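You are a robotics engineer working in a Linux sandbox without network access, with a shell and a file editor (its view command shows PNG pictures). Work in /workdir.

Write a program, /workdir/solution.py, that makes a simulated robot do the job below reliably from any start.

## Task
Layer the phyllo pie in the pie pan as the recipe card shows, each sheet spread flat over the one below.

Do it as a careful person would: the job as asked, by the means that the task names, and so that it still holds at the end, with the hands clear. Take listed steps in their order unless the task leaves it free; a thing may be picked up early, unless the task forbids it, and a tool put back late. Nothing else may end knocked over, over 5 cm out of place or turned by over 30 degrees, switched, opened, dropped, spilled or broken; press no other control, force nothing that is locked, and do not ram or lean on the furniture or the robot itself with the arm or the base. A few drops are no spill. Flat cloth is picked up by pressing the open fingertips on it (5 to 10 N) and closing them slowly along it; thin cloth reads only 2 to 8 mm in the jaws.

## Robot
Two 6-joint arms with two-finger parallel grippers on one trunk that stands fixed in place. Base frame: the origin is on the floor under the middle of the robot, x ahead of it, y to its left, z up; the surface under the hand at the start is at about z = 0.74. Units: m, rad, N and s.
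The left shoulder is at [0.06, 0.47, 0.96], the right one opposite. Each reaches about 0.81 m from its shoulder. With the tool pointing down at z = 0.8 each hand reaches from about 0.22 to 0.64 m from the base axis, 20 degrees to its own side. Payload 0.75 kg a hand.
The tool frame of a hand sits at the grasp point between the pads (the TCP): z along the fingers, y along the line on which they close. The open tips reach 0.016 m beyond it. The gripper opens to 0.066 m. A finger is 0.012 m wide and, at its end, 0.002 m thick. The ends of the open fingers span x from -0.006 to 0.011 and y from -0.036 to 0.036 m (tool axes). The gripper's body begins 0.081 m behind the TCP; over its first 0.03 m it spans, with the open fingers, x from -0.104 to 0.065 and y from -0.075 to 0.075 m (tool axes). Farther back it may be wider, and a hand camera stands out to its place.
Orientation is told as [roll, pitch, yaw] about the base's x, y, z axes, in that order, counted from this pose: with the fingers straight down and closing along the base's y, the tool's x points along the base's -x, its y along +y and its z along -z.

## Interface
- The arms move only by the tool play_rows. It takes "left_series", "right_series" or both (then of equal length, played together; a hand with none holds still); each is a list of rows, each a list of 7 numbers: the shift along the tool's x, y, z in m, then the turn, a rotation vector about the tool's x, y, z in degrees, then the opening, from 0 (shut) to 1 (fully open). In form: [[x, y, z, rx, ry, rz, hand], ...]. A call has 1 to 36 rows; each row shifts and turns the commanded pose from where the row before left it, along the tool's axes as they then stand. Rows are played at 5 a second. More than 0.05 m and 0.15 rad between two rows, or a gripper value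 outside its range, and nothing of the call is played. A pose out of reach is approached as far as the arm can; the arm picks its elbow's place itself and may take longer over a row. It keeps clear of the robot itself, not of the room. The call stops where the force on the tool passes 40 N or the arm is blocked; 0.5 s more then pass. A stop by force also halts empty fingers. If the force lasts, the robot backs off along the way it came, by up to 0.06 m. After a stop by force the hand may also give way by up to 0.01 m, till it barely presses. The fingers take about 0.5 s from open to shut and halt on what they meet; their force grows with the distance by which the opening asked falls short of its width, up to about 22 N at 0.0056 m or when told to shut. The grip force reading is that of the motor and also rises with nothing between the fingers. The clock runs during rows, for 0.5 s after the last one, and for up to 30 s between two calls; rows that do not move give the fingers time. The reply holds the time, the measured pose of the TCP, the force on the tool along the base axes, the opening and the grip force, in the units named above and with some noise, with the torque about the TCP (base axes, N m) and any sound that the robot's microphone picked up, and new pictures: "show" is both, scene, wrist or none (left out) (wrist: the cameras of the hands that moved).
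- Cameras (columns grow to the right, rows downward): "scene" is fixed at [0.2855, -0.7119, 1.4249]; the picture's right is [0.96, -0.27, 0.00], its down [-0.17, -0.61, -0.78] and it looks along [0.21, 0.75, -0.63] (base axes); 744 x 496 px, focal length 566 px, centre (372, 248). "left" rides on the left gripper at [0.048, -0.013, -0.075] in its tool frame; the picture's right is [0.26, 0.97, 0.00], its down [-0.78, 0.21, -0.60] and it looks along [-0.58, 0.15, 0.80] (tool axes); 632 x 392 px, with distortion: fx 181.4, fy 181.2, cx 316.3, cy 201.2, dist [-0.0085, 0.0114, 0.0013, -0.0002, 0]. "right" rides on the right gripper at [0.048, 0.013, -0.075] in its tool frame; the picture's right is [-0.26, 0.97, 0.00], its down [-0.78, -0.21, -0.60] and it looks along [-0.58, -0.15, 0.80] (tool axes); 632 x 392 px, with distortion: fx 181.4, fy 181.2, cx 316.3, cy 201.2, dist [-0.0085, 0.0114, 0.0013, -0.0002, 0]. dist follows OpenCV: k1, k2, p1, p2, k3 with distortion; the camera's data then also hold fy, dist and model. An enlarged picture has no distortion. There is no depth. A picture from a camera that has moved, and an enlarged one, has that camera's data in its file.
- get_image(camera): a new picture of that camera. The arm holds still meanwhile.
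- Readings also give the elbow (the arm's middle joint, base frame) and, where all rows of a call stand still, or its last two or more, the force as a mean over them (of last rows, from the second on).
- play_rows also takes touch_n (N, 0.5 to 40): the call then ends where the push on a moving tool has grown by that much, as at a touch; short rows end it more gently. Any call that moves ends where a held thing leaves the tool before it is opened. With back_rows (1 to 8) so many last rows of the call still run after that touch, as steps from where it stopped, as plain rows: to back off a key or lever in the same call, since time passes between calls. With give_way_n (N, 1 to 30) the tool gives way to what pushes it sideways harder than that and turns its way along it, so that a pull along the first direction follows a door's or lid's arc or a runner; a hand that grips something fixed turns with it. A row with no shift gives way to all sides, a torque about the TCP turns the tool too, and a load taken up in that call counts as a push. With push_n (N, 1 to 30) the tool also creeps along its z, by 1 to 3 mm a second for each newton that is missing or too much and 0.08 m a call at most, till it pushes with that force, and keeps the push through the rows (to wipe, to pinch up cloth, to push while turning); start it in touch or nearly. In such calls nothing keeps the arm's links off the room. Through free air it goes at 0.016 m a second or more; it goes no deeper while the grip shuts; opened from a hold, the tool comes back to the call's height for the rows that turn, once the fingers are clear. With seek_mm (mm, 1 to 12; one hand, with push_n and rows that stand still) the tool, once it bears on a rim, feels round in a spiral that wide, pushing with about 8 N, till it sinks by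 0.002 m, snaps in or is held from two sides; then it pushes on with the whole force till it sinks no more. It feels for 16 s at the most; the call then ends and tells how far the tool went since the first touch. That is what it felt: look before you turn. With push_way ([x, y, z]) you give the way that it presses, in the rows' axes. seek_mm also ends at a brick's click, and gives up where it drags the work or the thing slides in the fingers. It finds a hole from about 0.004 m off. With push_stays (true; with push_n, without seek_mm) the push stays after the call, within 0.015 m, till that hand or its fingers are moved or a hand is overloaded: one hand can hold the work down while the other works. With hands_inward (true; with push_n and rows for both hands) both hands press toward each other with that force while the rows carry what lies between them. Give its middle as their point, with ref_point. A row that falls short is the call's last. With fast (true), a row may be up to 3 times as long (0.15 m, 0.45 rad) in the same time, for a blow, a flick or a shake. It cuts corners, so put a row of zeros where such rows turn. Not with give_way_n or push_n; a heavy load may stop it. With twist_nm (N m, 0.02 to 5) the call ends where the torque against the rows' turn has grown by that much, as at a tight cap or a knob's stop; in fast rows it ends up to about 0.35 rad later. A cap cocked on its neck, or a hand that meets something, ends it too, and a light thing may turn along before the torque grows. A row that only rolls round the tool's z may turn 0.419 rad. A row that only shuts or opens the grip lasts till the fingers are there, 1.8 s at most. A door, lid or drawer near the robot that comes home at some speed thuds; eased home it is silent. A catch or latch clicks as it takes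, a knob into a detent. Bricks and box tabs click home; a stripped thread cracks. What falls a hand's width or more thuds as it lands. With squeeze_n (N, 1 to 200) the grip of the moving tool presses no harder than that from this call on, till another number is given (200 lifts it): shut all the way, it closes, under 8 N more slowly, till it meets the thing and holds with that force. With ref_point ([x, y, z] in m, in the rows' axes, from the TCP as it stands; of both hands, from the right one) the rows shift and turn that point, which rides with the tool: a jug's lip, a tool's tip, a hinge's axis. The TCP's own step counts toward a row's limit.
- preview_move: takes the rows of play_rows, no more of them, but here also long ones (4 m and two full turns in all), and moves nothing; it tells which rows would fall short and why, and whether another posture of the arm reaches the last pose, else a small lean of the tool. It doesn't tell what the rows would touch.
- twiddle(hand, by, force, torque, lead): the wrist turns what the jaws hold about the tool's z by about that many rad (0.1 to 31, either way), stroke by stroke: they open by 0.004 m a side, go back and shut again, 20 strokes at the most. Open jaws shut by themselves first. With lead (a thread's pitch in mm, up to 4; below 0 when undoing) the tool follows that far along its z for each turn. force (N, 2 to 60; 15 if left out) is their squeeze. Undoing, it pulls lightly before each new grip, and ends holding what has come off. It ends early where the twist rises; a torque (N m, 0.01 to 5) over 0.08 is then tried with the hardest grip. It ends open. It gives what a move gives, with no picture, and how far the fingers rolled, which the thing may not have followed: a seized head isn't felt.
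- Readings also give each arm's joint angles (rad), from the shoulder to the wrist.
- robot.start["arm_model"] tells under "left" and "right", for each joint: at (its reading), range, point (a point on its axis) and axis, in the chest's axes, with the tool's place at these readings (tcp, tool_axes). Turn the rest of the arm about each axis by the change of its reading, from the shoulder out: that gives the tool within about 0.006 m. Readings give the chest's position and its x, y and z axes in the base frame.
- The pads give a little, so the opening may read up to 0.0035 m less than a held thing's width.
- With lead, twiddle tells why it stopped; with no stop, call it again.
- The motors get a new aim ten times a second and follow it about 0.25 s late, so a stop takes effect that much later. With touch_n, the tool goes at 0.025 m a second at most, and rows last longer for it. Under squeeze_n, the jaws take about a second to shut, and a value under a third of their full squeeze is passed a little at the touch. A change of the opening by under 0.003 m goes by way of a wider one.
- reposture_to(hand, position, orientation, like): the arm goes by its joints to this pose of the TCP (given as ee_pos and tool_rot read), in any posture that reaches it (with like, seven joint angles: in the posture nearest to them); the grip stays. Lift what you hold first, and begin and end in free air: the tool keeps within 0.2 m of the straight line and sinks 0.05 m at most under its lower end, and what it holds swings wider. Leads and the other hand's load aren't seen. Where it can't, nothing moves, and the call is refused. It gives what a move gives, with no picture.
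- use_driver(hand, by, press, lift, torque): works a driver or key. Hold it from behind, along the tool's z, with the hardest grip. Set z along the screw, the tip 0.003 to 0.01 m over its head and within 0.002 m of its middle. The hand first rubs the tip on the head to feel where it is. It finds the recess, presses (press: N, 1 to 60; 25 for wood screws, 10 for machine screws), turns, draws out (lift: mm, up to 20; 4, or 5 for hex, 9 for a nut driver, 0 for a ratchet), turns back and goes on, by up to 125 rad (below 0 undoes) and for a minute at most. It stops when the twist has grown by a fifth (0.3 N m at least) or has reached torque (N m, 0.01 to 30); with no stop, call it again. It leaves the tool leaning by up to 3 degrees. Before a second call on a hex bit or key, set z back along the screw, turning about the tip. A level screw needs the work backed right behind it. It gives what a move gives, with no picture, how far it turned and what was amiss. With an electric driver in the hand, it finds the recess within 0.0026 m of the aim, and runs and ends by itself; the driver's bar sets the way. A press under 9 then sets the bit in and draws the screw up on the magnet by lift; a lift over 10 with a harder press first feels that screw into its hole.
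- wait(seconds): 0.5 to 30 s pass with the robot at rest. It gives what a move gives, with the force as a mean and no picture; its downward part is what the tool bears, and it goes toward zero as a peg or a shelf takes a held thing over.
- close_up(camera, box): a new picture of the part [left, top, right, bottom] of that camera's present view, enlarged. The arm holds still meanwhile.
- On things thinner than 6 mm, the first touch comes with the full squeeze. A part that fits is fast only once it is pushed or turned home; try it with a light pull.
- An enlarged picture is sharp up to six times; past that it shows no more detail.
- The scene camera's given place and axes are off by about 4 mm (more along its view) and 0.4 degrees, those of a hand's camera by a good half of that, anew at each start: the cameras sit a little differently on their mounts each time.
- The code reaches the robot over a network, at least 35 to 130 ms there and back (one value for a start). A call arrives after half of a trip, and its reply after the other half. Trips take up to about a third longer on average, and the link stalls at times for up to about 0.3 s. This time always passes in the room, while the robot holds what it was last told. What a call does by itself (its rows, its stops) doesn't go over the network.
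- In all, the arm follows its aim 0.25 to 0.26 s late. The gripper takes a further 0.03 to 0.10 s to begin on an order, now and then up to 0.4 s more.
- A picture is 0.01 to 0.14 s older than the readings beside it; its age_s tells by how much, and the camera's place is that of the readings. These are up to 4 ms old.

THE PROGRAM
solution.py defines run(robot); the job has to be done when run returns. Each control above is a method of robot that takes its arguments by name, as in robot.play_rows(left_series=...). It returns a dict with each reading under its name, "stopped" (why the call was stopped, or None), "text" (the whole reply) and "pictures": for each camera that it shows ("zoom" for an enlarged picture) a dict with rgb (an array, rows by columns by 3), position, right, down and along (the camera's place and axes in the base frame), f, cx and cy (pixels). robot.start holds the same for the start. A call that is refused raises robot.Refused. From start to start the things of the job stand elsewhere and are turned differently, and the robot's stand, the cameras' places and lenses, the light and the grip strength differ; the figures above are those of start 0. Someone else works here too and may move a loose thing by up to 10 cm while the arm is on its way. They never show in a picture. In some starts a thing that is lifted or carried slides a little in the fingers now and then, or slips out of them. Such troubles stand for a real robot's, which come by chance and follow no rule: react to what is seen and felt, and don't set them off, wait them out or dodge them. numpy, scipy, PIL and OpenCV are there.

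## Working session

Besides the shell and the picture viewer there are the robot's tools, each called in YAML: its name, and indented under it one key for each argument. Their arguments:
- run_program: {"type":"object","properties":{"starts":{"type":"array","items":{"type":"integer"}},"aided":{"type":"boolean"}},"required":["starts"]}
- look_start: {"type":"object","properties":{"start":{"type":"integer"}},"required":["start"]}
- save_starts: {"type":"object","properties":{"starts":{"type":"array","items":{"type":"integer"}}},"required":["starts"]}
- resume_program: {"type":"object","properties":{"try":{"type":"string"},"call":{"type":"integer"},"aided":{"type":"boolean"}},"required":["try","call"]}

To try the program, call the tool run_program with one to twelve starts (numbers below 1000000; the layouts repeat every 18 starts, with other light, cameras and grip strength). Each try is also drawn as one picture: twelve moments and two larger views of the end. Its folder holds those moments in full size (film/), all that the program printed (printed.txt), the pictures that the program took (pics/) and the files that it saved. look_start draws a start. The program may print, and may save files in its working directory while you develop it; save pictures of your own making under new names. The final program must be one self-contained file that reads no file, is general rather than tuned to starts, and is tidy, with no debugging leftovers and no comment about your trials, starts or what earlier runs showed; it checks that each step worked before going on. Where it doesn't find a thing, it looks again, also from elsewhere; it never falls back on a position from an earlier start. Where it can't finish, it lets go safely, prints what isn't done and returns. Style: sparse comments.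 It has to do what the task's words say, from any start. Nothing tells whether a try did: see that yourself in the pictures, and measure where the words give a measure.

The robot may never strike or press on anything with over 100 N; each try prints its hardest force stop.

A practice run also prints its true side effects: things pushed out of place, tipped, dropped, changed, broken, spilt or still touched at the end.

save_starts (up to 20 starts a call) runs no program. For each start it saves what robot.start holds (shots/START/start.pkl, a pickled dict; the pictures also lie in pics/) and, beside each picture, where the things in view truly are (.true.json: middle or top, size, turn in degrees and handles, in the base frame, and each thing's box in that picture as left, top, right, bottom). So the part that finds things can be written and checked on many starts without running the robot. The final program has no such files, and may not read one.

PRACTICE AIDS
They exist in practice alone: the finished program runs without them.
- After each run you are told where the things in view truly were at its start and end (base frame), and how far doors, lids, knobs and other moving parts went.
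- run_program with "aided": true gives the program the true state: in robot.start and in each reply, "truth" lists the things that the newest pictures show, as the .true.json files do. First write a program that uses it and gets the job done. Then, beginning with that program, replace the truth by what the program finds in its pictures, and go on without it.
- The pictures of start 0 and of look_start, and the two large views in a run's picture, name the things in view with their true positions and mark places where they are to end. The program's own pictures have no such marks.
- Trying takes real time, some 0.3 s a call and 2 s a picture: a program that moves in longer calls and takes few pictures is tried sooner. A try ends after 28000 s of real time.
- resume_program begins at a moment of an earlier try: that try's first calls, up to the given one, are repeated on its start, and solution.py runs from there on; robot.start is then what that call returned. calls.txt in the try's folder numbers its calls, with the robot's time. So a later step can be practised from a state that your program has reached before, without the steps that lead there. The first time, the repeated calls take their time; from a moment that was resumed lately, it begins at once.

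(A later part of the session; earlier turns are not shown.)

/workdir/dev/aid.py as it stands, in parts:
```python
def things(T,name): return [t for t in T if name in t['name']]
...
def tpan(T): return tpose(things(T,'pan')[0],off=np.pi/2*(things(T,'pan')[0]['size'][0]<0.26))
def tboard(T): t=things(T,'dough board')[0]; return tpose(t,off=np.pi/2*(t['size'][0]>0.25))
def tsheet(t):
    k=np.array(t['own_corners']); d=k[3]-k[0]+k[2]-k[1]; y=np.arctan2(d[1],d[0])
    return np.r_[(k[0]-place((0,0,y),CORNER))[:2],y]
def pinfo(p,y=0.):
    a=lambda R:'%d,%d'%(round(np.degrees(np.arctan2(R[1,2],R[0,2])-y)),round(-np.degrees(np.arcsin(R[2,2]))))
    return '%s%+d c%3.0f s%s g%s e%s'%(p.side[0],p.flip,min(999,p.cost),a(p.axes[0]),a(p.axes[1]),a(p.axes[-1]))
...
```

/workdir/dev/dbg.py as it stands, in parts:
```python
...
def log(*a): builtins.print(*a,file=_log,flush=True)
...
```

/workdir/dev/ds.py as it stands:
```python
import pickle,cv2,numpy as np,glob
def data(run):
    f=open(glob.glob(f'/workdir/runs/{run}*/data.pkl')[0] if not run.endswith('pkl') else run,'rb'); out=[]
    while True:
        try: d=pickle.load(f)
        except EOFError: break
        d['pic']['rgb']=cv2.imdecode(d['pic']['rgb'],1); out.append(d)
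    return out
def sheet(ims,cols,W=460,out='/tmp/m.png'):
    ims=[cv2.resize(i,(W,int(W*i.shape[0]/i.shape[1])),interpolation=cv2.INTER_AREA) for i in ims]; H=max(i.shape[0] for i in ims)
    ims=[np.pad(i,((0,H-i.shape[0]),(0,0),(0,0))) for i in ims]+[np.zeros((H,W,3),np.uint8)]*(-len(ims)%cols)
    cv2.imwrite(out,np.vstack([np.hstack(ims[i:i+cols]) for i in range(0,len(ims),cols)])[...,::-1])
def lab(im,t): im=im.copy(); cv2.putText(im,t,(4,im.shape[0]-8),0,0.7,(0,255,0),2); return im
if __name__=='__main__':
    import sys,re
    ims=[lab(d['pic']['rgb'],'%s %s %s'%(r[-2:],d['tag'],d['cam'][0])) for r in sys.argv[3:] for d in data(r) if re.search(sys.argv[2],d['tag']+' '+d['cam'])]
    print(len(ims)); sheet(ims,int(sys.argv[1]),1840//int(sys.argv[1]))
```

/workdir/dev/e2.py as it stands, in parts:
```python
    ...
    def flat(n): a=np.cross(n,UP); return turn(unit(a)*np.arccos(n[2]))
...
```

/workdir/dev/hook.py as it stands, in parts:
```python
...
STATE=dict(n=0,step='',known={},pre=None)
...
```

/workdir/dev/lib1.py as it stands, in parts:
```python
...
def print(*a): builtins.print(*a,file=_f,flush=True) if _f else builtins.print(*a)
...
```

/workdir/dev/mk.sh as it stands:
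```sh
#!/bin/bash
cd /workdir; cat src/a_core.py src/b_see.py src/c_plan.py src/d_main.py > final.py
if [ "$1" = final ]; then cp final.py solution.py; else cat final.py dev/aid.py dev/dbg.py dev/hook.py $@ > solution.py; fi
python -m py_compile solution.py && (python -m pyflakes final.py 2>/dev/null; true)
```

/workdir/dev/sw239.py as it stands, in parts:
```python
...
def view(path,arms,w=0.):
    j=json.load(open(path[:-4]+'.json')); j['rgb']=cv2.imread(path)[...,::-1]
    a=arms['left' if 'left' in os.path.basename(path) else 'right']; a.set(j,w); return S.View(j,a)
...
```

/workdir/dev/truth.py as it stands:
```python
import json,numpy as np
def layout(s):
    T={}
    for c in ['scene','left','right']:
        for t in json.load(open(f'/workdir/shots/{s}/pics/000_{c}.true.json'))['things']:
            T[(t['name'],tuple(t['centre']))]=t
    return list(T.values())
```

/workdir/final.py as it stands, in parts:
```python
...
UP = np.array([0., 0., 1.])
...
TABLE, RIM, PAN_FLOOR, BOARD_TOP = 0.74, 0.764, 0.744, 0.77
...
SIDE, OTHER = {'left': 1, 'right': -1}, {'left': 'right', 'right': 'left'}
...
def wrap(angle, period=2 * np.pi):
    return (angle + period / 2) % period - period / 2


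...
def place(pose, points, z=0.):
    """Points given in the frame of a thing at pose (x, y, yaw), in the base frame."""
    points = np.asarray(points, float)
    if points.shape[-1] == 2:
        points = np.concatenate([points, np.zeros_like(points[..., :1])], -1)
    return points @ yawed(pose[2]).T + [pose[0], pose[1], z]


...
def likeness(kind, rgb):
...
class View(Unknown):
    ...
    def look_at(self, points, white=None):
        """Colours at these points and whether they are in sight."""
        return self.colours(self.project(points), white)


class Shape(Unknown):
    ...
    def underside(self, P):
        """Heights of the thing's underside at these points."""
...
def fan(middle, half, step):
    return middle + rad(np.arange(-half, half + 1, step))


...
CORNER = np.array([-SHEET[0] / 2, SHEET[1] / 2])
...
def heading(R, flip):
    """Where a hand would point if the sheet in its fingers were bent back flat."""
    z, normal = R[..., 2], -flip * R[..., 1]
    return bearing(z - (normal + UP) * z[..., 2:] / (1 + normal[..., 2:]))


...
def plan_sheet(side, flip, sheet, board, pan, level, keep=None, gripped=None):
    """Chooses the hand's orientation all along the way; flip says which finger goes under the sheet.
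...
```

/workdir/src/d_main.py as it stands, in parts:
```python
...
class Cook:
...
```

```bash
cd /workdir; cat > dev/p30.py <<'E'
exec(open('/workdir/dev/off.py').read())
dg=np.degrees
for n in map(int,sys.argv[1:]):
    T=layout(n); pan,board=tpan(T),tboard(T); S=sorted([tsheet(t) for t in things(T,'sheet') if 'own_corners' in t],key=lambda p:-p[1])
    for k,s in enumerate(S):
        lev=PAN_FLOOR+0.005*k
        P=[plan_sheet(sd,fl,s,board,pan,lev) for sd in SIDE for fl in (1,-1)]
        b=min(P,key=lambda p:p.cost-3*p.flip)
        print(n,k,'  '.join(('*' if p is b else ' ')+pinfo(p,s[2])+' t%d'%dg(wrap(heading(p.axes[1],p.flip)-heading(p.axes[0],p.flip))) for p in P if p.cost<b.cost+400),flush=True)
E
cat dev/off.py | head -20; (python3 dev/p30.py 0 1 2 3 4 5 6 7 8 > /tmp/a.txt &  python3 dev/p30.py 9 10 11 12 13 14 15 16 17 > /tmp/b.txt; wait); cat /tmp/a.txt /tmp/b.txt
```

```text
import sys,time,re
sys.path.insert(0,'/workdir/dev')
for _f in('src/a_core.py','src/b_see.py','src/c_plan.py','dev/aid.py'): exec(open('/workdir/'+_f).read())
from ds import data,sheet as mont,lab
from truth import layout
np.set_printoptions(precision=1,suppress=True,linewidth=200)
import types
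def FakeArm(side,read): return Arm(types.SimpleNamespace(start=read),side)
def view(d,arms): a=arms.get(d['cam']) or arms.setdefault(d['cam'],FakeArm(d['cam'],d['read'])); a.reply=d['read']; return View(d['pic'],a)
def overlay(v,shapes,k=1):
    im=cv2.resize(np.uint8(v.rgb),None,fx=k,fy=k,interpolation=cv2.INTER_CUBIC)
    for s in shapes:
        uv=v.project(place(s.pose,s.rim(v.eye()[0])[0]))
        for x in uv[(abs(uv)<2000).all(1)]: cv2.circle(im,tuple(np.int32((x*k-.5)*8)),5,{'sheet':(255,0,255),'board':(0,255,255),'pan':(255,0,0)}.get(s.kind,(0,255,0)),-1,cv2.LINE_AA,3)
    return im
def world(D,i,n):
    T={}
    for j,d in sorted(enumerate(D),key=lambda x:-abs(x[0]-i)):
        for name in {t['name'] for t in d['truth']}:
            new=[t for t in d['truth'] if t['name']==name]
0 0  l+1 c 96 s-70,26 g-76,30 e-58,40 t0   l-1 c 97 s-10,42 g-16,40 e2,51 t-10  *r+1 c  7 s14,42 g-4,35 e14,40 t-23   r-1 c  7 s14,42 g8,35 e26,40 t-13
0 1  l+1 c 56 s-34,42 g-34,40 e-16,58 t0   l-1 c 70 s-50,42 g-34,40 e-16,45 t15  *r+1 c  4 s-14,38 g-4,35 e14,40 t4   r-1 c  7 s6,42 g8,40 e26,40 t-6
0 2  l+1 c 81 s-38,30 g-40,30 e-22,58 t-1   l-1 c 97 s-58,30 g-52,30 e-46,58 t8  *r+1 c  4 s-18,38 g-10,35 e8,40 t3   r-1 c 10 s2,46 g-4,51 e8,45 t-15
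1 0 *l+1 c 15 s-34,58 g-64,51 e-52,40 t-22   l-1 c 84 s-86,38 g-64,35 e-64,45 t26   r+1 c 43 s-34,58 g32,58 e50,51 t42   r-1 c117 s-90,58 g32,58 e50,58 t98
1 1 *l+1 c  7 s-70,42 g-76,35 e-70,35 t0   l-1 c115 s-94,58 g-70,45 e-76,58 t31   r+1 c 46 s-54,50 g38,58 e50,51 t66   r-1 c140 s-90,42 g38,58 e50,58 t102
1 2 *l+1 c  6 s-70,38 g-76,35 e-70,35 t0   l-1 c129 s-50,58 g-64,51 e-70,58 t-6   r+1 c 51 s-58,54 g44,65 e50,51 t67   r-1 c162 s-94,38 g44,65 e50,58 t103
2 0  l+1 c273 s-34,26 g-34,25 e-16,58 t0   l-1 c270 s-34,26 g-34,25 e-16,45 t0  *r+1 c  4 s-2,42 g-10,40 e8,40 t-13   r-1 c  8 s-2,42 g-16,40 e2,51 t-18
2 1 *r+1 c  3 s-22,38 g-16,40 e2,40 t1   r-1 c  7 s-22,38 g-22,40 e-4,51 t-2
2 2 *r+1 c  3 s-22,38 g-16,40 e2,40 t1   r-1 c  6 s-14,42 g-4,35 e14,45 t4
3 0 *r+1 c 10 s-10,38 g-4,35 e-22,40 t0   r-1 c 10 s-10,38 g-4,35 e-22,40 t0
3 1 *r+1 c 11 s-14,38 g-10,35 e-28,40 t0   r-1 c 12 s-14,38 g-10,35 e-28,40 t0
3 2 *r+1 c 13 s-22,38 g-10,45 e-28,40 t5   r-1 c 14 s-22,38 g-10,45 e-28,40 t5
4 0 *l+1 c 13 s-62,46 g-70,51 e-76,40 t1   l-1 c 55 s-90,58 g-22,51 e-34,51 t63   r+1 c 32 s-50,46 g26,35 e20,40 t65   r-1 c 72 s-90,58 g26,40 e20,45 t103
4 1 *l+1 c 12 s-66,46 g-76,45 e-82,35 t0   l-1 c 87 s-86,54 g-64,51 e-82,58 t29   r+1 c 31 s-46,46 g26,40 e20,40 t59   r-1 c 38 s14,58 g26,40 e20,40 t0
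4 2 *l+1 c 19 s-74,42 g-82,45 e-88,35 t2   l-1 c134 s-90,42 g-70,45 e-88,58 t27   r+1 c 27 s-42,46 g20,35 e14,35 t52   r-1 c 25 s14,54 g20,35 e14,35 t-3
5 0  l+1 c 30 s-86,34 g-82,40 e-82,40 t13   l-1 c168 s-62,34 g-70,40 e-76,51 t-1  *r+1 c 24 s-86,50 g-4,73 e-22,40 t64   r-1 c135 s-66,58 g-16,73 e-28,45 t39
5 1  l+1 c220 s-86,26 g-76,30 e-82,35 t15   l-1 c291 s-66,26 g-76,35 e-82,51 t-3  *r+1 c 32 s-82,58 g-4,73 e-22,35 t60   r-1 c139 s-66,58 g-16,73 e-28,45 t39
5 2 *r+1 c 32 s-82,58 g-4,73 e-22,35 t60   r-1 c142 s-66,58 g-34,65 e-28,45 t31
6 0  l+1 c 27 s-6,50 g-70,51 e-46,40 t-54   l-1 c 23 s-6,50 g-28,45 e-10,58 t-24  *r+1 c 22 s6,42 g-4,35 e44,65 t-15   r-1 c 26 s10,38 g14,35 e62,58 t-4
6 1 *l+1 c  8 s-58,46 g-70,35 e-46,35 t-6   l-1 c 11 s-26,46 g-34,40 e-16,51 t-8   r+1 c 19 s-14,38 g-4,35 e38,65 t4   r-1 c 26 s6,38 g14,35 e62,58 t0
6 2 *l+1 c  8 s-54,38 g-64,35 e-46,40 t-5   l-1 c 17 s-46,42 g-34,40 e-16,51 t11   r+1 c 19 s-14,38 g-4,35 e38,65 t4   r-1 c 28 s10,42 g14,40 e62,58 t-6
7 0  l+1 c 33 s-78,38 g-88,40 e-94,40 t0   l-1 c175 s-74,30 g-64,35 e-88,58 t14  *r+1 c 24 s-58,46 g-4,40 e-4,58 t47   r-1 c 30 s14,58 g2,40 e2,58 t-19
7 1  l+1 c158 s-74,26 g-82,30 e-94,35 t-1   l-1 c282 s-98,26 g-82,30 e-112,51 t22  *r+1 c 24 s-50,46 g-4,40 e-4,58 t39   r-1 c 23 s10,50 g2,35 e2,58 t-14
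7 2 *r+1 c 22 s-10,50 g-4,45 e-4,58 t-1   r-1 c 23 s-10,50 g-4,45 e-4,58 t-1
8 0  l+1 c326 s-50,26 g-52,25 e-52,58 t0   l-1 c328 s-50,26 g-46,25 e-46,58 t5  *r+1 c  5 s-18,38 g-10,40 e-10,40 t2   r-1 c  6 s-14,38 g-4,35 e-4,40 t4
8 1 *r+1 c  6 s-18,38 g-10,40 e-10,40 t2   r-1 c  6 s-18,38 g-10,40 e-10,40 t2
8 2 *r+1 c  6 s-18,38 g-10,40 e-10,40 t2   r-1 c  6 s-18,38 g-10,40 e-10,40 t2
9 0  l+1 c 11 s-46,50 g-58,45 e-46,40 t-6   l-1 c  8 s-2,46 g-10,45 e2,40 t-14  *r+1 c  9 s-18,42 g14,35 e26,40 t23   r-1 c  9 s-2,46 g14,35 e26,40 t7
9 1 *l+1 c  6 s-66,38 g-76,35 e-64,35 t-3   l-1 c 15 s-62,54 g-22,51 e-10,45 t35   r+1 c 10 s-10,46 g14,35 e26,40 t15   r-1 c 12 s-2,50 g20,35 e26,35 t12
9 2 *l+1 c  6 s-70,38 g-70,35 e-58,35 t5   l-1 c 15 s-70,42 g-76,35 e-76,51 t0   r+1 c 11 s-18,46 g14,40 e26,40 t21   r-1 c 15 s-6,54 g20,40 e26,35 t14
10 0 *l+1 c 11 s-34,54 g-46,45 e-40,45 t-9   l-1 c  7 s-10,38 g2,35 e14,40 t5   r+1 c 46 s14,34 g38,30 e56,35 t14   r-1 c100 s6,34 g26,30 e68,45 t11
10 1 *l+1 c  7 s-54,42 g-58,40 e-46,35 t0   l-1 c  7 s-14,38 g-4,35 e2,35 t4   r+1 c 41 s14,34 g38,30 e62,35 t14   r-1 c 81 s10,34 g26,30 e68,45 t7
10 2 *l+1 c  7 s-54,38 g-52,35 e-46,45 t4   l-1 c  9 s-22,38 g-16,40 e-4,45 t1   r+1 c 39 s14,34 g38,30 e62,35 t14   r-1 c 68 s14,34 g38,30 e56,40 t14
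11 0  l+1 c121 s-70,26 g-70,30 e-88,40 t5   l-1 c154 s-74,26 g-70,30 e-88,58 t9  *r+1 c 14 s-2,38 g8,40 e-10,40 t1   r-1 c 14 s-2,38 g8,40 e-10,40 t1
11 1 *r+1 c 14 s-6,34 g2,30 e-10,35 t2   r-1 c 14 s-6,34 g2,30 e-10,35 t2
11 2 *r+1 c 18 s-10,34 g-4,30 e-10,45 t1   r-1 c 18 s-10,34 g-4,30 e-10,40 t1
12 0  l+1 c 60 s-18,58 g-70,58 e-52,40 t-40  *l-1 c 28 s6,46 g-22,45 e-4,73 t-31   r+1 c 44 s6,46 g26,35 e74,51 t9   r-1 c 44 s6,46 g26,35 e74,51 t9
12 1 *l+1 c 10 s-58,54 g-70,51 e-52,35 t-2   l-1 c 24 s-66,54 g-64,51 e-58,65 t9   r+1 c 45 s-14,46 g26,35 e74,51 t29   r-1 c 48 s-2,54 g26,35 e74,51 t17
12 2 *l+1 c  6 s-66,38 g-70,35 e-58,35 t1   l-1 c 23 s-70,50 g-64,45 e-52,65 t12   r+1 c 44 s-22,46 g20,40 e68,51 t30   r-1 c 59 s-70,50 g26,45 e74,51 t81
13 0 *l+1 c 16 s-66,50 g-76,51 e-94,40 t1   l-1 c 20 s-18,54 g-10,40 e-34,51 t2   r+1 c268 s14,58 g62,58 e38,35 t14   r-1 c339 s14,46 g20,30 e32,45 t-1
13 1 *l+1 c 15 s-58,50 g-70,51 e-88,40 t-2   l-1 c 22 s-26,46 g-22,45 e-34,58 t0   r+1 c244 s14,58 g62,58 e44,35 t14   r-1 c308 s14,46 g20,30 e38,45 t-1
13 2 *l+1 c 13 s-58,46 g-64,51 e-82,40 t1   l-1 c 27 s-58,54 g-40,45 e-70,65 t18   r+1 c236 s-6,58 g62,58 e44,35 t34   r-1 c306 s14,38 g20,30 e38,45 t-1
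14 0 *l+1 c 10 s-54,50 g-64,51 e-64,40 t-2   l-1 c  9 s-14,46 g-4,35 e-10,40 t4   r+1 c 30 s14,42 g38,30 e38,35 t14   r-1 c 40 s14,42 g32,30 e44,45 t8
14 1 *l+1 c  9 s-70,38 g-70,35 e-76,40 t5   l-1 c 17 s-58,50 g-52,51 e-52,58 t10   r+1 c 31 s14,46 g32,30 e38,35 t8   r-1 c 40 s14,46 g32,30 e44,45 t8
14 2 *l+1 c  9 s-42,42 g-46,45 e-52,40 t-1   l-1 c 19 s-70,42 g-64,45 e-70,58 t12   r+1 c 34 s14,46 g32,35 e38,35 t7   r-1 c 36 s14,46 g32,35 e38,40 t7
15 0 *l+1 c 18 s-86,50 g-88,45 e-100,40 t9   l-1 c162 s-82,54 g-64,51 e-94,58 t25   r+1 c 54 s-82,54 g20,58 e8,45 t82   r-1 c162 s-70,58 g20,58 e8,51 t70
15 1  l+1 c 88 s-82,38 g-82,40 e-94,35 t9   l-1 c178 s-70,30 g-70,40 e-100,58 t6  *r+1 c 49 s-66,58 g20,51 e8,45 t70   r-1 c155 s-62,58 g20,51 e8,45 t66
15 2  l+1 c196 s-78,26 g-76,30 e-94,35 t7   l-1 c303 s-78,26 g-76,30 e-100,58 t7  *r+1 c 51 s-62,54 g14,51 e8,51 t61   r-1 c158 s-58,58 g14,51 e8,51 t57
16 0 *l+1 c 10 s-82,38 g-82,35 e-82,40 t7   l-1 c 88 s-98,58 g-76,45 e-82,58 t31   r+1 c 28 s-50,54 g26,45 e26,35 t61   r-1 c101 s-98,58 g26,45 e26,40 t109
16 1 *l+1 c 10 s-62,46 g-76,45 e-70,35 t-4   l-1 c116 s-94,50 g-76,45 e-76,58 t27   r+1 c 28 s-54,50 g26,45 e26,35 t65   r-1 c131 s-94,50 g32,40 e26,35 t112
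16 2 *l+1 c  9 s-78,42 g-82,35 e-82,35 t3   l-1 c156 s-94,26 g-52,45 e-64,58 t45   r+1 c 27 s-50,54 g20,45 e20,35 t57   r-1 c135 s-46,58 g20,45 e20,35 t53
17 0  l+1 c401 s-62,26 g-58,25 e-64,45 t6  *r+1 c  6 s-30,46 g-28,40 e-28,45 t0   r-1 c 15 s-14,58 g-28,51 e-34,58 t-16
17 1 *r+1 c  6 s-34,46 g-28,40 e-28,45 t4   r-1 c 18 s-78,54 g-34,51 e-40,58 t43
17 2 *r+1 c  6 s-46,42 g-28,40 e-28,45 t16   r-1 c 28 s-82,58 g-34,51 e-40,58 t47
```

```bash
cd /workdir; cat > dev/x1.py <<'E'


RECIPE=('sheet',)*3
SNAP=True
def wide(view,sheet,half=30):
    angle, aside, along = np.meshgrid(fan(0, half, 0.5), np.arange(-0.006, 0.007, 0.001), np.arange(0.1, 0.235, 0.003))
    sights=[]
    for side in (-0.003,0.003):
        P=place(sheet.pose,CORNER+np.stack([along,along*np.tan(angle)+aside+side],-1))
        sights.append(view.look_at(P+sheet.underside(P)[...,None]*UP))
    (inner,seen),(outer,_)=sights
    edge=(seen*(inner-outer)[...,1].clip(0)/inner[...,1].clip(1)*likeness('sheet',inner)).mean(-1)
    return np.degrees(angle[...,0].flat[edge.argmax()]),edge.max()
_sw2=swivel
def swivel(v,sh):
    a=_sw2(v,sh); P=STATE['plan']; t=np.degrees(wrap(heading(P.axes[1],P.flip)-heading(P.axes[0],P.flip)))
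    used=0. if abs(t)>30 else a
    log('   turn %.0f swivel %.1f wide %.1f q %.2f used %.1f'%(t,np.degrees(a),*wide(v,sh),np.degrees(used)))
    return used
_ps=plan_sheet
def plan_sheet(*a):
    STATE['plan']=_ps(*a); return STATE['plan']
_ls=Cook.lies_spread
Cook.lies_spread=lambda s,below,taken:_ls(s,None,taken)
_run2=run
def run(robot):
    _run2(robot)
    raise RuntimeError('experiment only')
E
dev/mk.sh dev/x1.py
```

```text
(no output)
```

run_program:
  starts: [239,745673,257,275,293,311,329,249,267,259]
  aided: true

```text
start 239: the program crashed; ended at 143 s after 91 calls; force stops 0; side effects: none; picture: runs/076_start239/film.png
truly, at the start (base frame, m): half phyllo sheet middle [0.387, -0.363, 0.77], its own corners [[0.263, -0.279, 0.763], [0.27, -0.457, 0.763], [0.512, -0.447, 0.77], [0.504, -0.269, 0.77]], 100% lying open; half phyllo sheet middle [0.385, -0.328, 0.77], its own corners [[0.262, -0.244, 0.762], [0.269, -0.422, 0.763], [0.51, -0.412, 0.771], [0.503, -0.234, 0.77]], 100% lying open; half phyllo sheet middle [0.384, -0.293, 0.77], its own corners [[0.26, -0.209, 0.762], [0.267, -0.387, 0.764], [0.509, -0.377, 0.771], [0.501, -0.199, 0.77]], 100% lying open; butter pat middle [0.285, 0.137, 0.745], turned -105.0 degrees; butter pat middle [0.582, 0.34, 0.753], turned -33.0 degrees; feta slice middle [0.321, 0.291, 0.745], turned -64.0 degrees; feta slice middle [0.578, 0.145, 0.753], turned -166.0 degrees; pie pan middle [0.472, -0.051, 0.752], turned -90.0 degrees; dough board middle [0.405, -0.327, 0.755], turned -88.0 degrees; filling board middle [0.511, 0.243, 0.744], turned -91.0 degrees
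truly, at the end (base frame, m): half phyllo sheet middle [0.481, -0.056, 0.746], its own corners [[0.353, 0.015, 0.76], [0.371, -0.158, 0.75], [0.611, -0.13, 0.753], [0.592, 0.046, 0.745]], 100% lying open; half phyllo sheet middle [0.484, -0.051, 0.745], its own corners [[0.358, 0.025, 0.76], [0.37, -0.149, 0.745], [0.611, -0.129, 0.752], [0.598, 0.048, 0.744]], 100% lying open; half phyllo sheet middle [0.459, -0.059, 0.745], its own corners [[0.35, 0.034, 0.762], [0.332, -0.137, 0.75], [0.573, -0.158, 0.744], [0.588, 0.02, 0.744]], 100% lying open; butter pat middle [0.285, 0.137, 0.745], turned -105.0 degrees; butter pat middle [0.582, 0.34, 0.753], turned -33.0 degrees; feta slice middle [0.321, 0.291, 0.745], turned -64.0 degrees; feta slice middle [0.578, 0.145, 0.753], turned -166.0 degrees; pie pan middle [0.472, -0.051, 0.752], turned -90.0 degrees
The pie is layered.
Traceback (most recent call last):
  File "solution.py", line 1376, in run
    raise RuntimeError('experiment only')
RuntimeError: experiment only

start 745673: the program crashed; ended at 136 s after 91 calls; force stops 0; side effects: none; picture: runs/076_start745673/film.png
truly, at the start (base frame, m): half phyllo sheet middle [0.387, -0.363, 0.77], its own corners [[0.263, -0.279, 0.763], [0.27, -0.457, 0.763], [0.512, -0.447, 0.77], [0.504, -0.269, 0.77]], 100% lying open; half phyllo sheet middle [0.385, -0.328, 0.77], its own corners [[0.262, -0.244, 0.762], [0.269, -0.422, 0.763], [0.51, -0.412, 0.771], [0.503, -0.234, 0.77]], 100% lying open; half phyllo sheet middle [0.384, -0.293, 0.77], its own corners [[0.26, -0.209, 0.762], [0.267, -0.387, 0.764], [0.509, -0.377, 0.771], [0.501, -0.199, 0.77]], 100% lying open; butter pat middle [0.285, 0.137, 0.745], turned -105.0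 degrees; butter pat middle [0.582, 0.34, 0.753], turned -33.0 degrees; feta slice middle [0.321, 0.291, 0.745], turned -64.0 degrees; feta slice middle [0.578, 0.145, 0.753], turned -166.0 degrees; pie pan middle [0.472, -0.051, 0.752], turned -90.0 degrees; dough board middle [0.405, -0.327, 0.755], turned -88.0 degrees; filling board middle [0.511, 0.243, 0.744], turned -91.0 degrees
truly, at the end (base frame, m): half phyllo sheet middle [0.478, -0.046, 0.747], its own corners [[0.355, 0.033, 0.764], [0.361, -0.14, 0.745], [0.604, -0.129, 0.745], [0.594, 0.047, 0.744]], 100% lying open; half phyllo sheet middle [0.479, -0.046, 0.745], its own corners [[0.353, 0.029, 0.763], [0.366, -0.146, 0.745], [0.608, -0.123, 0.744], [0.592, 0.054, 0.744]], 100% lying open; half phyllo sheet middle [0.478, -0.053, 0.745], its own corners [[0.359, 0.031, 0.76], [0.358, -0.145, 0.744], [0.601, -0.139, 0.744], [0.597, 0.039, 0.744]], 100% lying open; butter pat middle [0.285, 0.137, 0.745], turned -105.0 degrees; butter pat middle [0.582, 0.34, 0.753], turned -33.0 degrees; feta slice middle [0.321, 0.291, 0.745], turned -64.0 degrees; feta slice middle [0.578, 0.145, 0.753], turned -166.0 degrees; pie pan middle [0.472, -0.051, 0.752], turned -90.0 degrees
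The pie is layered.
Traceback (most recent call last):
  File "solution.py", line 1376, in run
    raise RuntimeError('experiment only')
RuntimeError: experiment only

start 257: the program crashed; ended at 135 s after 91 calls; force stops 0; side effects: none; picture: runs/076_start257/film.png
truly, at the start (base frame, m): half phyllo sheet middle [0.387, -0.363, 0.77], its own corners [[0.263, -0.279, 0.763], [0.27, -0.457, 0.763], [0.512, -0.447, 0.77], [0.504, -0.269, 0.77]], 100% lying open; half phyllo sheet middle [0.385, -0.328, 0.77], its own corners [[0.262, -0.245, 0.762], [0.269, -0.422, 0.763], [0.51, -0.412, 0.771], [0.503, -0.234, 0.77]], 100% lying open; half phyllo sheet middle [0.384, -0.293, 0.77], its own corners [[0.26, -0.21, 0.762], [0.267, -0.387, 0.764], [0.509, -0.377, 0.771], [0.501, -0.199, 0.77]], 100% lying open; butter pat middle [0.285, 0.137, 0.745], turned -105.0 degrees; butter pat middle [0.583, 0.34, 0.753], turned -33.0 degrees; feta slice middle [0.321, 0.291, 0.745], turned -64.0 degrees; feta slice middle [0.578, 0.145, 0.753], turned -166.0 degrees; pie pan middle [0.472, -0.052, 0.752], turned -90.0 degrees; dough board middle [0.405, -0.327, 0.755], turned -88.0 degrees
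truly, at the end (base frame, m): half phyllo sheet middle [0.478, -0.042, 0.747], its own corners [[0.355, 0.036, 0.767], [0.362, -0.138, 0.745], [0.604, -0.123, 0.744], [0.592, 0.054, 0.749]], 100% lying open; half phyllo sheet middle [0.465, -0.06, 0.746], its own corners [[0.356, 0.038, 0.762], [0.334, -0.135, 0.744], [0.575, -0.16, 0.754], [0.595, 0.015, 0.745]], 100% lying open; half phyllo sheet middle [0.48, -0.05, 0.745], its own corners [[0.36, 0.035, 0.756], [0.36, -0.141, 0.744], [0.603, -0.137, 0.744], [0.6, 0.041, 0.744]], 100% lying open; butter pat middle [0.285, 0.137, 0.745], turned -105.0 degrees; butter pat middle [0.583, 0.34, 0.753], turned -33.0 degrees; feta slice middle [0.321, 0.291, 0.745], turned -64.0 degrees; feta slice middle [0.578, 0.145, 0.753], turned -166.0 degrees; pie pan middle [0.472, -0.052, 0.752], turned -90.0 degrees
The pie is layered.
Traceback (most recent call last):
  File "solution.py", line 1376, in run
    raise RuntimeError('experiment only')
RuntimeError: experiment only

start 275: the program crashed; ended at 132 s after 91 calls; force stops 0; side effects: none; picture: runs/076_start275/film.png
truly, at the start (base frame, m): half phyllo sheet middle [0.387, -0.363, 0.77], its own corners [[0.263, -0.279, 0.763], [0.27, -0.457, 0.763], [0.512, -0.447, 0.77], [0.504, -0.269, 0.77]], 100% lying open; half phyllo sheet middle [0.385, -0.328, 0.77], its own corners [[0.262, -0.245, 0.762], [0.269, -0.422, 0.763], [0.51, -0.412, 0.771], [0.503, -0.234, 0.77]], 100% lying open; half phyllo sheet middle [0.384, -0.293, 0.77], its own corners [[0.26, -0.21, 0.762], [0.267, -0.387, 0.764], [0.509, -0.377, 0.771], [0.501, -0.199, 0.77]], 100% lying open; butter pat middle [0.285, 0.137, 0.745], turned -105.0 degrees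; butter pat middle [0.583, 0.34, 0.753], turned -33.0 degrees; feta slice middle [0.321, 0.291, 0.745], turned -64.0 degrees; feta slice middle [0.578, 0.145, 0.753], turned -166.0 degrees; pie pan middle [0.472, -0.052, 0.752], turned -90.0 degrees; dough board middle [0.405, -0.327, 0.755], turned -88.0 degrees; filling board middle [0.511, 0.243, 0.744], turned -91.0 degrees; recipe card middle [0.783, -0.02, 0.873], turned -85.0 degrees
truly, at the end (base frame, m): half phyllo sheet middle [0.474, -0.054, 0.746], its own corners [[0.357, 0.035, 0.762], [0.351, -0.141, 0.745], [0.594, -0.145, 0.745], [0.596, 0.033, 0.744]], 100% lying open; half phyllo sheet middle [0.47, -0.059, 0.745], its own corners [[0.357, 0.038, 0.755], [0.342, -0.138, 0.744], [0.585, -0.157, 0.745], [0.598, 0.021, 0.745]], 100% lying open; half phyllo sheet middle [0.48, -0.056, 0.745], its own corners [[0.359, 0.032, 0.744], [0.357, -0.143, 0.744], [0.6, -0.146, 0.744], [0.602, 0.032, 0.744]], 100% lying open; butter pat middle [0.285, 0.137, 0.745], turned -105.0 degrees; butter pat middle [0.583, 0.34, 0.753], turned -33.0 degrees; feta slice middle [0.321, 0.291, 0.745], turned -64.0 degrees; feta slice middle [0.578, 0.145, 0.753], turned -166.0 degrees; pie pan middle [0.472, -0.052, 0.752], turned -90.0 degrees
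The pie is layered.
Traceback (most recent call last):
  File "solution.py", line 1376, in run
    raise RuntimeError('experiment only')
RuntimeError: experiment only

start 293: the program crashed; ended at 136 s after 91 calls; force stops 0; side effects: none; picture: runs/076_start293/film.png
truly, at the start (base frame, m): half phyllo sheet middle [0.387, -0.363, 0.77], its own corners [[0.263, -0.279, 0.763], [0.27, -0.457, 0.763], [0.512, -0.447, 0.77], [0.504, -0.269, 0.77]], 100% lying open; half phyllo sheet middle [0.385, -0.328, 0.77], its own corners [[0.262, -0.244, 0.762], [0.269, -0.422, 0.763], [0.51, -0.412, 0.771], [0.503, -0.234, 0.77]], 100% lying open; half phyllo sheet middle [0.384, -0.293, 0.77], its own corners [[0.26, -0.209, 0.762], [0.267, -0.387, 0.764], [0.509, -0.377, 0.771], [0.501, -0.199, 0.77]], 100% lying open; butter pat middle [0.285, 0.137, 0.745], turned -105.0 degrees; butter pat middle [0.582, 0.34, 0.753], turned -33.0 degrees; feta slice middle [0.321, 0.291, 0.745], turned -64.0 degrees; feta slice middle [0.578, 0.145, 0.753], turned -166.0 degrees; pie pan middle [0.472, -0.051, 0.752], turned -90.0 degrees; filling board middle [0.511, 0.243, 0.744], turned -91.0 degrees; dough board middle [0.405, -0.327, 0.755], turned -88.0 degrees
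truly, at the end (base frame, m): half phyllo sheet middle [0.478, -0.062, 0.747], its own corners [[0.363, 0.027, 0.765], [0.355, -0.148, 0.746], [0.598, -0.153, 0.744], [0.601, 0.025, 0.744]], 100% lying open; half phyllo sheet middle [0.471, -0.048, 0.746], its own corners [[0.357, 0.033, 0.769], [0.35, -0.137, 0.746], [0.593, -0.135, 0.744], [0.591, 0.043, 0.744]], 100% lying open; half phyllo sheet middle [0.455, -0.059, 0.746], its own corners [[0.354, 0.027, 0.772], [0.331, -0.138, 0.756], [0.57, -0.155, 0.744], [0.581, 0.022, 0.744]], 100% lying open; butter pat middle [0.285, 0.137, 0.745], turned -105.0 degrees; butter pat middle [0.582, 0.34, 0.753], turned -33.0 degrees; feta slice middle [0.321, 0.291, 0.745], turned -64.0 degrees; feta slice middle [0.578, 0.145, 0.753], turned -166.0 degrees; pie pan middle [0.472, -0.051, 0.752], turned -90.0 degrees
The pie is layered.
Traceback (most recent call last):
  File "solution.py", line 1376, in run
    raise RuntimeError('experiment only')
RuntimeError: experiment only

start 311: the program crashed; ended at 132 s after 91 calls; force stops 0; side effects: none; picture: runs/076_start311/film.png
truly, at the start (base frame, m): half phyllo sheet middle [0.387, -0.363, 0.77], its own corners [[0.263, -0.279, 0.763], [0.27, -0.457, 0.763], [0.512, -0.447, 0.77], [0.504, -0.269, 0.77]], 100% lying open; half phyllo sheet middle [0.385, -0.328, 0.77], its own corners [[0.262, -0.245, 0.762], [0.269, -0.422, 0.763], [0.51, -0.412, 0.771], [0.503, -0.234, 0.77]], 100% lying open; half phyllo sheet middle [0.384, -0.293, 0.77], its own corners [[0.26, -0.21, 0.762], [0.267, -0.387, 0.764], [0.509, -0.377, 0.771], [0.501, -0.199, 0.77]], 100% lying open; butter pat middle [0.285, 0.137, 0.745], turned -105.0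 degrees; butter pat middle [0.583, 0.34, 0.753], turned -33.0 degrees; feta slice middle [0.321, 0.291, 0.745], turned -64.0 degrees; feta slice middle [0.578, 0.145, 0.753], turned -166.0 degrees; pie pan middle [0.472, -0.052, 0.752], turned -90.0 degrees; dough board middle [0.405, -0.327, 0.755], turned -88.0 degrees; filling board middle [0.511, 0.243, 0.744], turned -91.0 degrees
truly, at the end (base frame, m): half phyllo sheet middle [0.478, -0.051, 0.746], its own corners [[0.358, 0.029, 0.769], [0.359, -0.143, 0.745], [0.602, -0.135, 0.744], [0.595, 0.042, 0.744]], 100% lying open; half phyllo sheet middle [0.467, -0.056, 0.746], its own corners [[0.366, 0.037, 0.767], [0.338, -0.134, 0.745], [0.58, -0.155, 0.744], [0.595, 0.022, 0.745]], 100% lying open; half phyllo sheet middle [0.481, -0.064, 0.744], its own corners [[0.362, 0.026, 0.75], [0.358, -0.15, 0.744], [0.601, -0.155, 0.744], [0.604, 0.023, 0.744]], 100% lying open; butter pat middle [0.285, 0.137, 0.745], turned -105.0 degrees; butter pat middle [0.583, 0.34, 0.753], turned -33.0 degrees; feta slice middle [0.321, 0.291, 0.745], turned -64.0 degrees; feta slice middle [0.578, 0.145, 0.753], turned -166.0 degrees; pie pan middle [0.472, -0.052, 0.752], turned -90.0 degrees
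The pie is layered.
Traceback (most recent call last):
  File "solution.py", line 1376, in run
    raise RuntimeError('experiment only')
RuntimeError: experiment only

start 329: the program crashed; ended at 169 s after 110 calls; force stops 0; side effects: none; picture: runs/076_start329/film.png
truly, at the start (base frame, m): half phyllo sheet middle [0.387, -0.363, 0.77], its own corners [[0.263, -0.279, 0.763], [0.27, -0.457, 0.763], [0.512, -0.447, 0.77], [0.504, -0.269, 0.77]], 100% lying open; half phyllo sheet middle [0.385, -0.328, 0.77], its own corners [[0.262, -0.245, 0.762], [0.269, -0.422, 0.763], [0.51, -0.412, 0.771], [0.503, -0.234, 0.77]], 100% lying open; half phyllo sheet middle [0.384, -0.293, 0.77], its own corners [[0.26, -0.21, 0.762], [0.267, -0.387, 0.764], [0.509, -0.377, 0.771], [0.501, -0.199, 0.77]], 100% lying open; butter pat middle [0.285, 0.137, 0.745], turned -105.0 degrees; butter pat middle [0.583, 0.34, 0.753], turned -33.0 degrees; feta slice middle [0.321, 0.291, 0.745], turned -64.0 degrees; feta slice middle [0.578, 0.145, 0.753], turned -166.0 degrees; pie pan middle [0.472, -0.052, 0.752], turned -90.0 degrees; dough board middle [0.405, -0.327, 0.755], turned -88.0 degrees; filling board middle [0.511, 0.243, 0.744], turned -91.0 degrees
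truly, at the end (base frame, m): half phyllo sheet middle [0.482, -0.039, 0.747], its own corners [[0.356, 0.03, 0.77], [0.373, -0.143, 0.745], [0.612, -0.111, 0.757], [0.589, 0.057, 0.765]], 100% lying open; half phyllo sheet middle [0.472, -0.067, 0.746], its own corners [[0.358, 0.019, 0.764], [0.347, -0.151, 0.744], [0.59, -0.16, 0.751], [0.596, 0.017, 0.745]], 100% lying open; half phyllo sheet middle [0.478, -0.055, 0.745], its own corners [[0.354, 0.028, 0.753], [0.358, -0.146, 0.744], [0.601, -0.141, 0.744], [0.597, 0.037, 0.744]], 100% lying open; butter pat middle [0.285, 0.137, 0.745], turned -105.0 degrees; butter pat middle [0.583, 0.34, 0.753], turned -33.0 degrees; feta slice middle [0.321, 0.291, 0.745], turned -64.0 degrees; feta slice middle [0.578, 0.145, 0.753], turned -166.0 degrees; pie pan middle [0.472, -0.052, 0.752], turned -90.0 degrees
The pie is layered.
Traceback (most recent call last):
  File "solution.py", line 1376, in run
    raise RuntimeError('experiment only')
RuntimeError: experiment only

start 249: the program crashed; ended at 136 s after 91 calls; force stops 0; side effects: none; picture: runs/076_start249/film.png
truly, at the start (base frame, m): half phyllo sheet middle [0.429, -0.299, 0.77], its own corners [[0.291, -0.24, 0.763], [0.333, -0.413, 0.763], [0.568, -0.357, 0.77], [0.526, -0.184, 0.77]], 100% lying open; half phyllo sheet middle [0.421, -0.265, 0.77], its own corners [[0.284, -0.206, 0.762], [0.324, -0.379, 0.763], [0.56, -0.323, 0.771], [0.518, -0.15, 0.77]], 100% lying open; half phyllo sheet middle [0.413, -0.231, 0.77], its own corners [[0.275, -0.172, 0.762], [0.316, -0.345, 0.764], [0.552, -0.289, 0.771], [0.51, -0.116, 0.77]], 100% lying open; butter pat middle [0.603, 0.35, 0.751], turned 75.0 degrees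; butter pat middle [0.307, 0.343, 0.745], turned -123.0 degrees; feta slice middle [0.409, 0.363, 0.753], turned 157.0 degrees; feta slice middle [0.528, 0.264, 0.753], turned 94.0 degrees; pie pan middle [0.444, 0.071, 0.752], turned -94.0 degrees; dough board middle [0.44, -0.26, 0.755], turned -77.0 degrees; filling board middle [0.489, 0.357, 0.744], turned -115.0 degrees
truly, at the end (base frame, m): half phyllo sheet middle [0.442, 0.069, 0.746], its own corners [[0.335, 0.163, 0.771], [0.313, -0.008, 0.745], [0.555, -0.03, 0.744], [0.571, 0.147, 0.745]], 100% lying open; half phyllo sheet middle [0.447, 0.084, 0.745], its own corners [[0.33, 0.176, 0.757], [0.323, 0.0, 0.745], [0.565, -0.01, 0.744], [0.572, 0.168, 0.745]], 100% lying open; half phyllo sheet middle [0.444, 0.079, 0.744], its own corners [[0.325, 0.167, 0.757], [0.321, -0.009, 0.744], [0.564, -0.011, 0.744], [0.566, 0.167, 0.744]], 100% lying open; butter pat middle [0.603, 0.35, 0.751], turned 75.0 degrees; butter pat middle [0.307, 0.343, 0.745], turned -123.0 degrees; feta slice middle [0.409, 0.363, 0.753], turned 157.0 degrees; feta slice middle [0.528, 0.264, 0.753], turned 94.0 degrees; pie pan middle [0.444, 0.071, 0.752], turned -94.0 degrees
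The pie is layered.
Traceback (most recent call last):
  File "solution.py", line 1376, in run
    raise RuntimeError('experiment only')
RuntimeError: experiment only

start 267: the program crashed; ended at 137 s after 91 calls; force stops 0; side effects: none; picture: runs/076_start267/film.png
truly, at the start (base frame, m): half phyllo sheet middle [0.429, -0.299, 0.77], its own corners [[0.291, -0.24, 0.763], [0.333, -0.413, 0.763], [0.568, -0.357, 0.77], [0.526, -0.184, 0.77]], 100% lying open; half phyllo sheet middle [0.421, -0.265, 0.77], its own corners [[0.284, -0.206, 0.762], [0.324, -0.379, 0.763], [0.56, -0.323, 0.771], [0.518, -0.15, 0.77]], 100% lying open; half phyllo sheet middle [0.413, -0.231, 0.77], its own corners [[0.275, -0.172, 0.762], [0.316, -0.345, 0.764], [0.552, -0.289, 0.771], [0.51, -0.116, 0.77]], 100% lying open; butter pat middle [0.603, 0.35, 0.751], turned 75.0 degrees; butter pat middle [0.307, 0.343, 0.745], turned -123.0 degrees; feta slice middle [0.409, 0.363, 0.753], turned 157.0 degrees; feta slice middle [0.528, 0.264, 0.753], turned 94.0 degrees; pie pan middle [0.444, 0.071, 0.752], turned -94.0 degrees; dough board middle [0.44, -0.26, 0.755], turned -77.0 degrees; filling board middle [0.489, 0.357, 0.744], turned -115.0 degrees
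truly, at the end (base frame, m): half phyllo sheet middle [0.443, 0.079, 0.746], its own corners [[0.33, 0.169, 0.769], [0.318, -0.005, 0.745], [0.561, -0.014, 0.744], [0.568, 0.164, 0.744]], 100% lying open; half phyllo sheet middle [0.439, 0.066, 0.745], its own corners [[0.335, 0.173, 0.756], [0.304, -0.001, 0.744], [0.544, -0.042, 0.744], [0.574, 0.134, 0.744]], 100% lying open; half phyllo sheet middle [0.442, 0.073, 0.744], its own corners [[0.32, 0.16, 0.752], [0.322, -0.018, 0.744], [0.565, -0.014, 0.744], [0.561, 0.164, 0.744]], 100% lying open; butter pat middle [0.603, 0.35, 0.751], turned 75.0 degrees; butter pat middle [0.307, 0.343, 0.745], turned -123.0 degrees; feta slice middle [0.409, 0.363, 0.753], turned 157.0 degrees; feta slice middle [0.528, 0.264, 0.753], turned 94.0 degrees; pie pan middle [0.444, 0.071, 0.752], turned -94.0 degrees
The pie is layered.
Traceback (most recent call last):
  File "solution.py", line 1376, in run
    raise RuntimeError('experiment only')
RuntimeError: experiment only

start 259: the program crashed; ended at 140 s after 91 calls; force stops 0; side effects: none; picture: runs/076_start259/film.png
truly, at the start (base frame, m): half phyllo sheet middle [0.467, -0.316, 0.77], its own corners [[0.326, -0.266, 0.763], [0.378, -0.436, 0.763], [0.609, -0.366, 0.77], [0.558, -0.196, 0.77]], 100% lying open; half phyllo sheet middle [0.457, -0.283, 0.77], its own corners [[0.317, -0.232, 0.762], [0.367, -0.403, 0.763], [0.599, -0.333, 0.771], [0.548, -0.163, 0.77]], 100% lying open; half phyllo sheet middle [0.447, -0.249, 0.77], its own corners [[0.306, -0.199, 0.762], [0.357, -0.369, 0.764], [0.589, -0.299, 0.771], [0.538, -0.129, 0.77]], 100% lying open; butter pat middle [0.365, 0.248, 0.745], turned 52.0 degrees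; butter pat middle [0.49, 0.256, 0.753], turned -131.0 degrees; feta slice middle [0.443, 0.485, 0.745], turned 97.0 degrees; feta slice middle [0.648, 0.344, 0.75], turned -1.0 degrees; pie pan middle [0.434, 0.039, 0.752], turned -84.0 degrees; filling board middle [0.524, 0.347, 0.744], turned -82.0 degrees; dough board middle [0.476, -0.277, 0.755], turned -73.0 degrees; recipe card middle [0.787, 0.029, 0.873], turned -82.0 degrees
truly, at the end (base frame, m): half phyllo sheet middle [0.433, 0.045, 0.746], its own corners [[0.303, 0.114, 0.761], [0.326, -0.061, 0.745], [0.566, -0.024, 0.744], [0.538, 0.152, 0.744]], 100% lying open; half phyllo sheet middle [0.425, 0.042, 0.745], its own corners [[0.296, 0.114, 0.757], [0.316, -0.062, 0.746], [0.557, -0.031, 0.744], [0.534, 0.146, 0.744]], 100% lying open; half phyllo sheet middle [0.416, 0.026, 0.745], its own corners [[0.288, 0.098, 0.757], [0.306, -0.076, 0.748], [0.547, -0.047, 0.744], [0.526, 0.129, 0.744]], 100% lying open; butter pat middle [0.365, 0.248, 0.745], turned 52.0 degrees; butter pat middle [0.49, 0.256, 0.753], turned -131.0 degrees; feta slice middle [0.443, 0.485, 0.745], turned 97.0 degrees; feta slice middle [0.648, 0.344, 0.75], turned -1.0 degrees; pie pan middle [0.434, 0.039, 0.752], turned -84.0 degrees
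The pie is layered.
Traceback (most recent call last):
  File "solution.py", line 1376, in run
    raise RuntimeError('experiment only')
RuntimeError: experiment only
```

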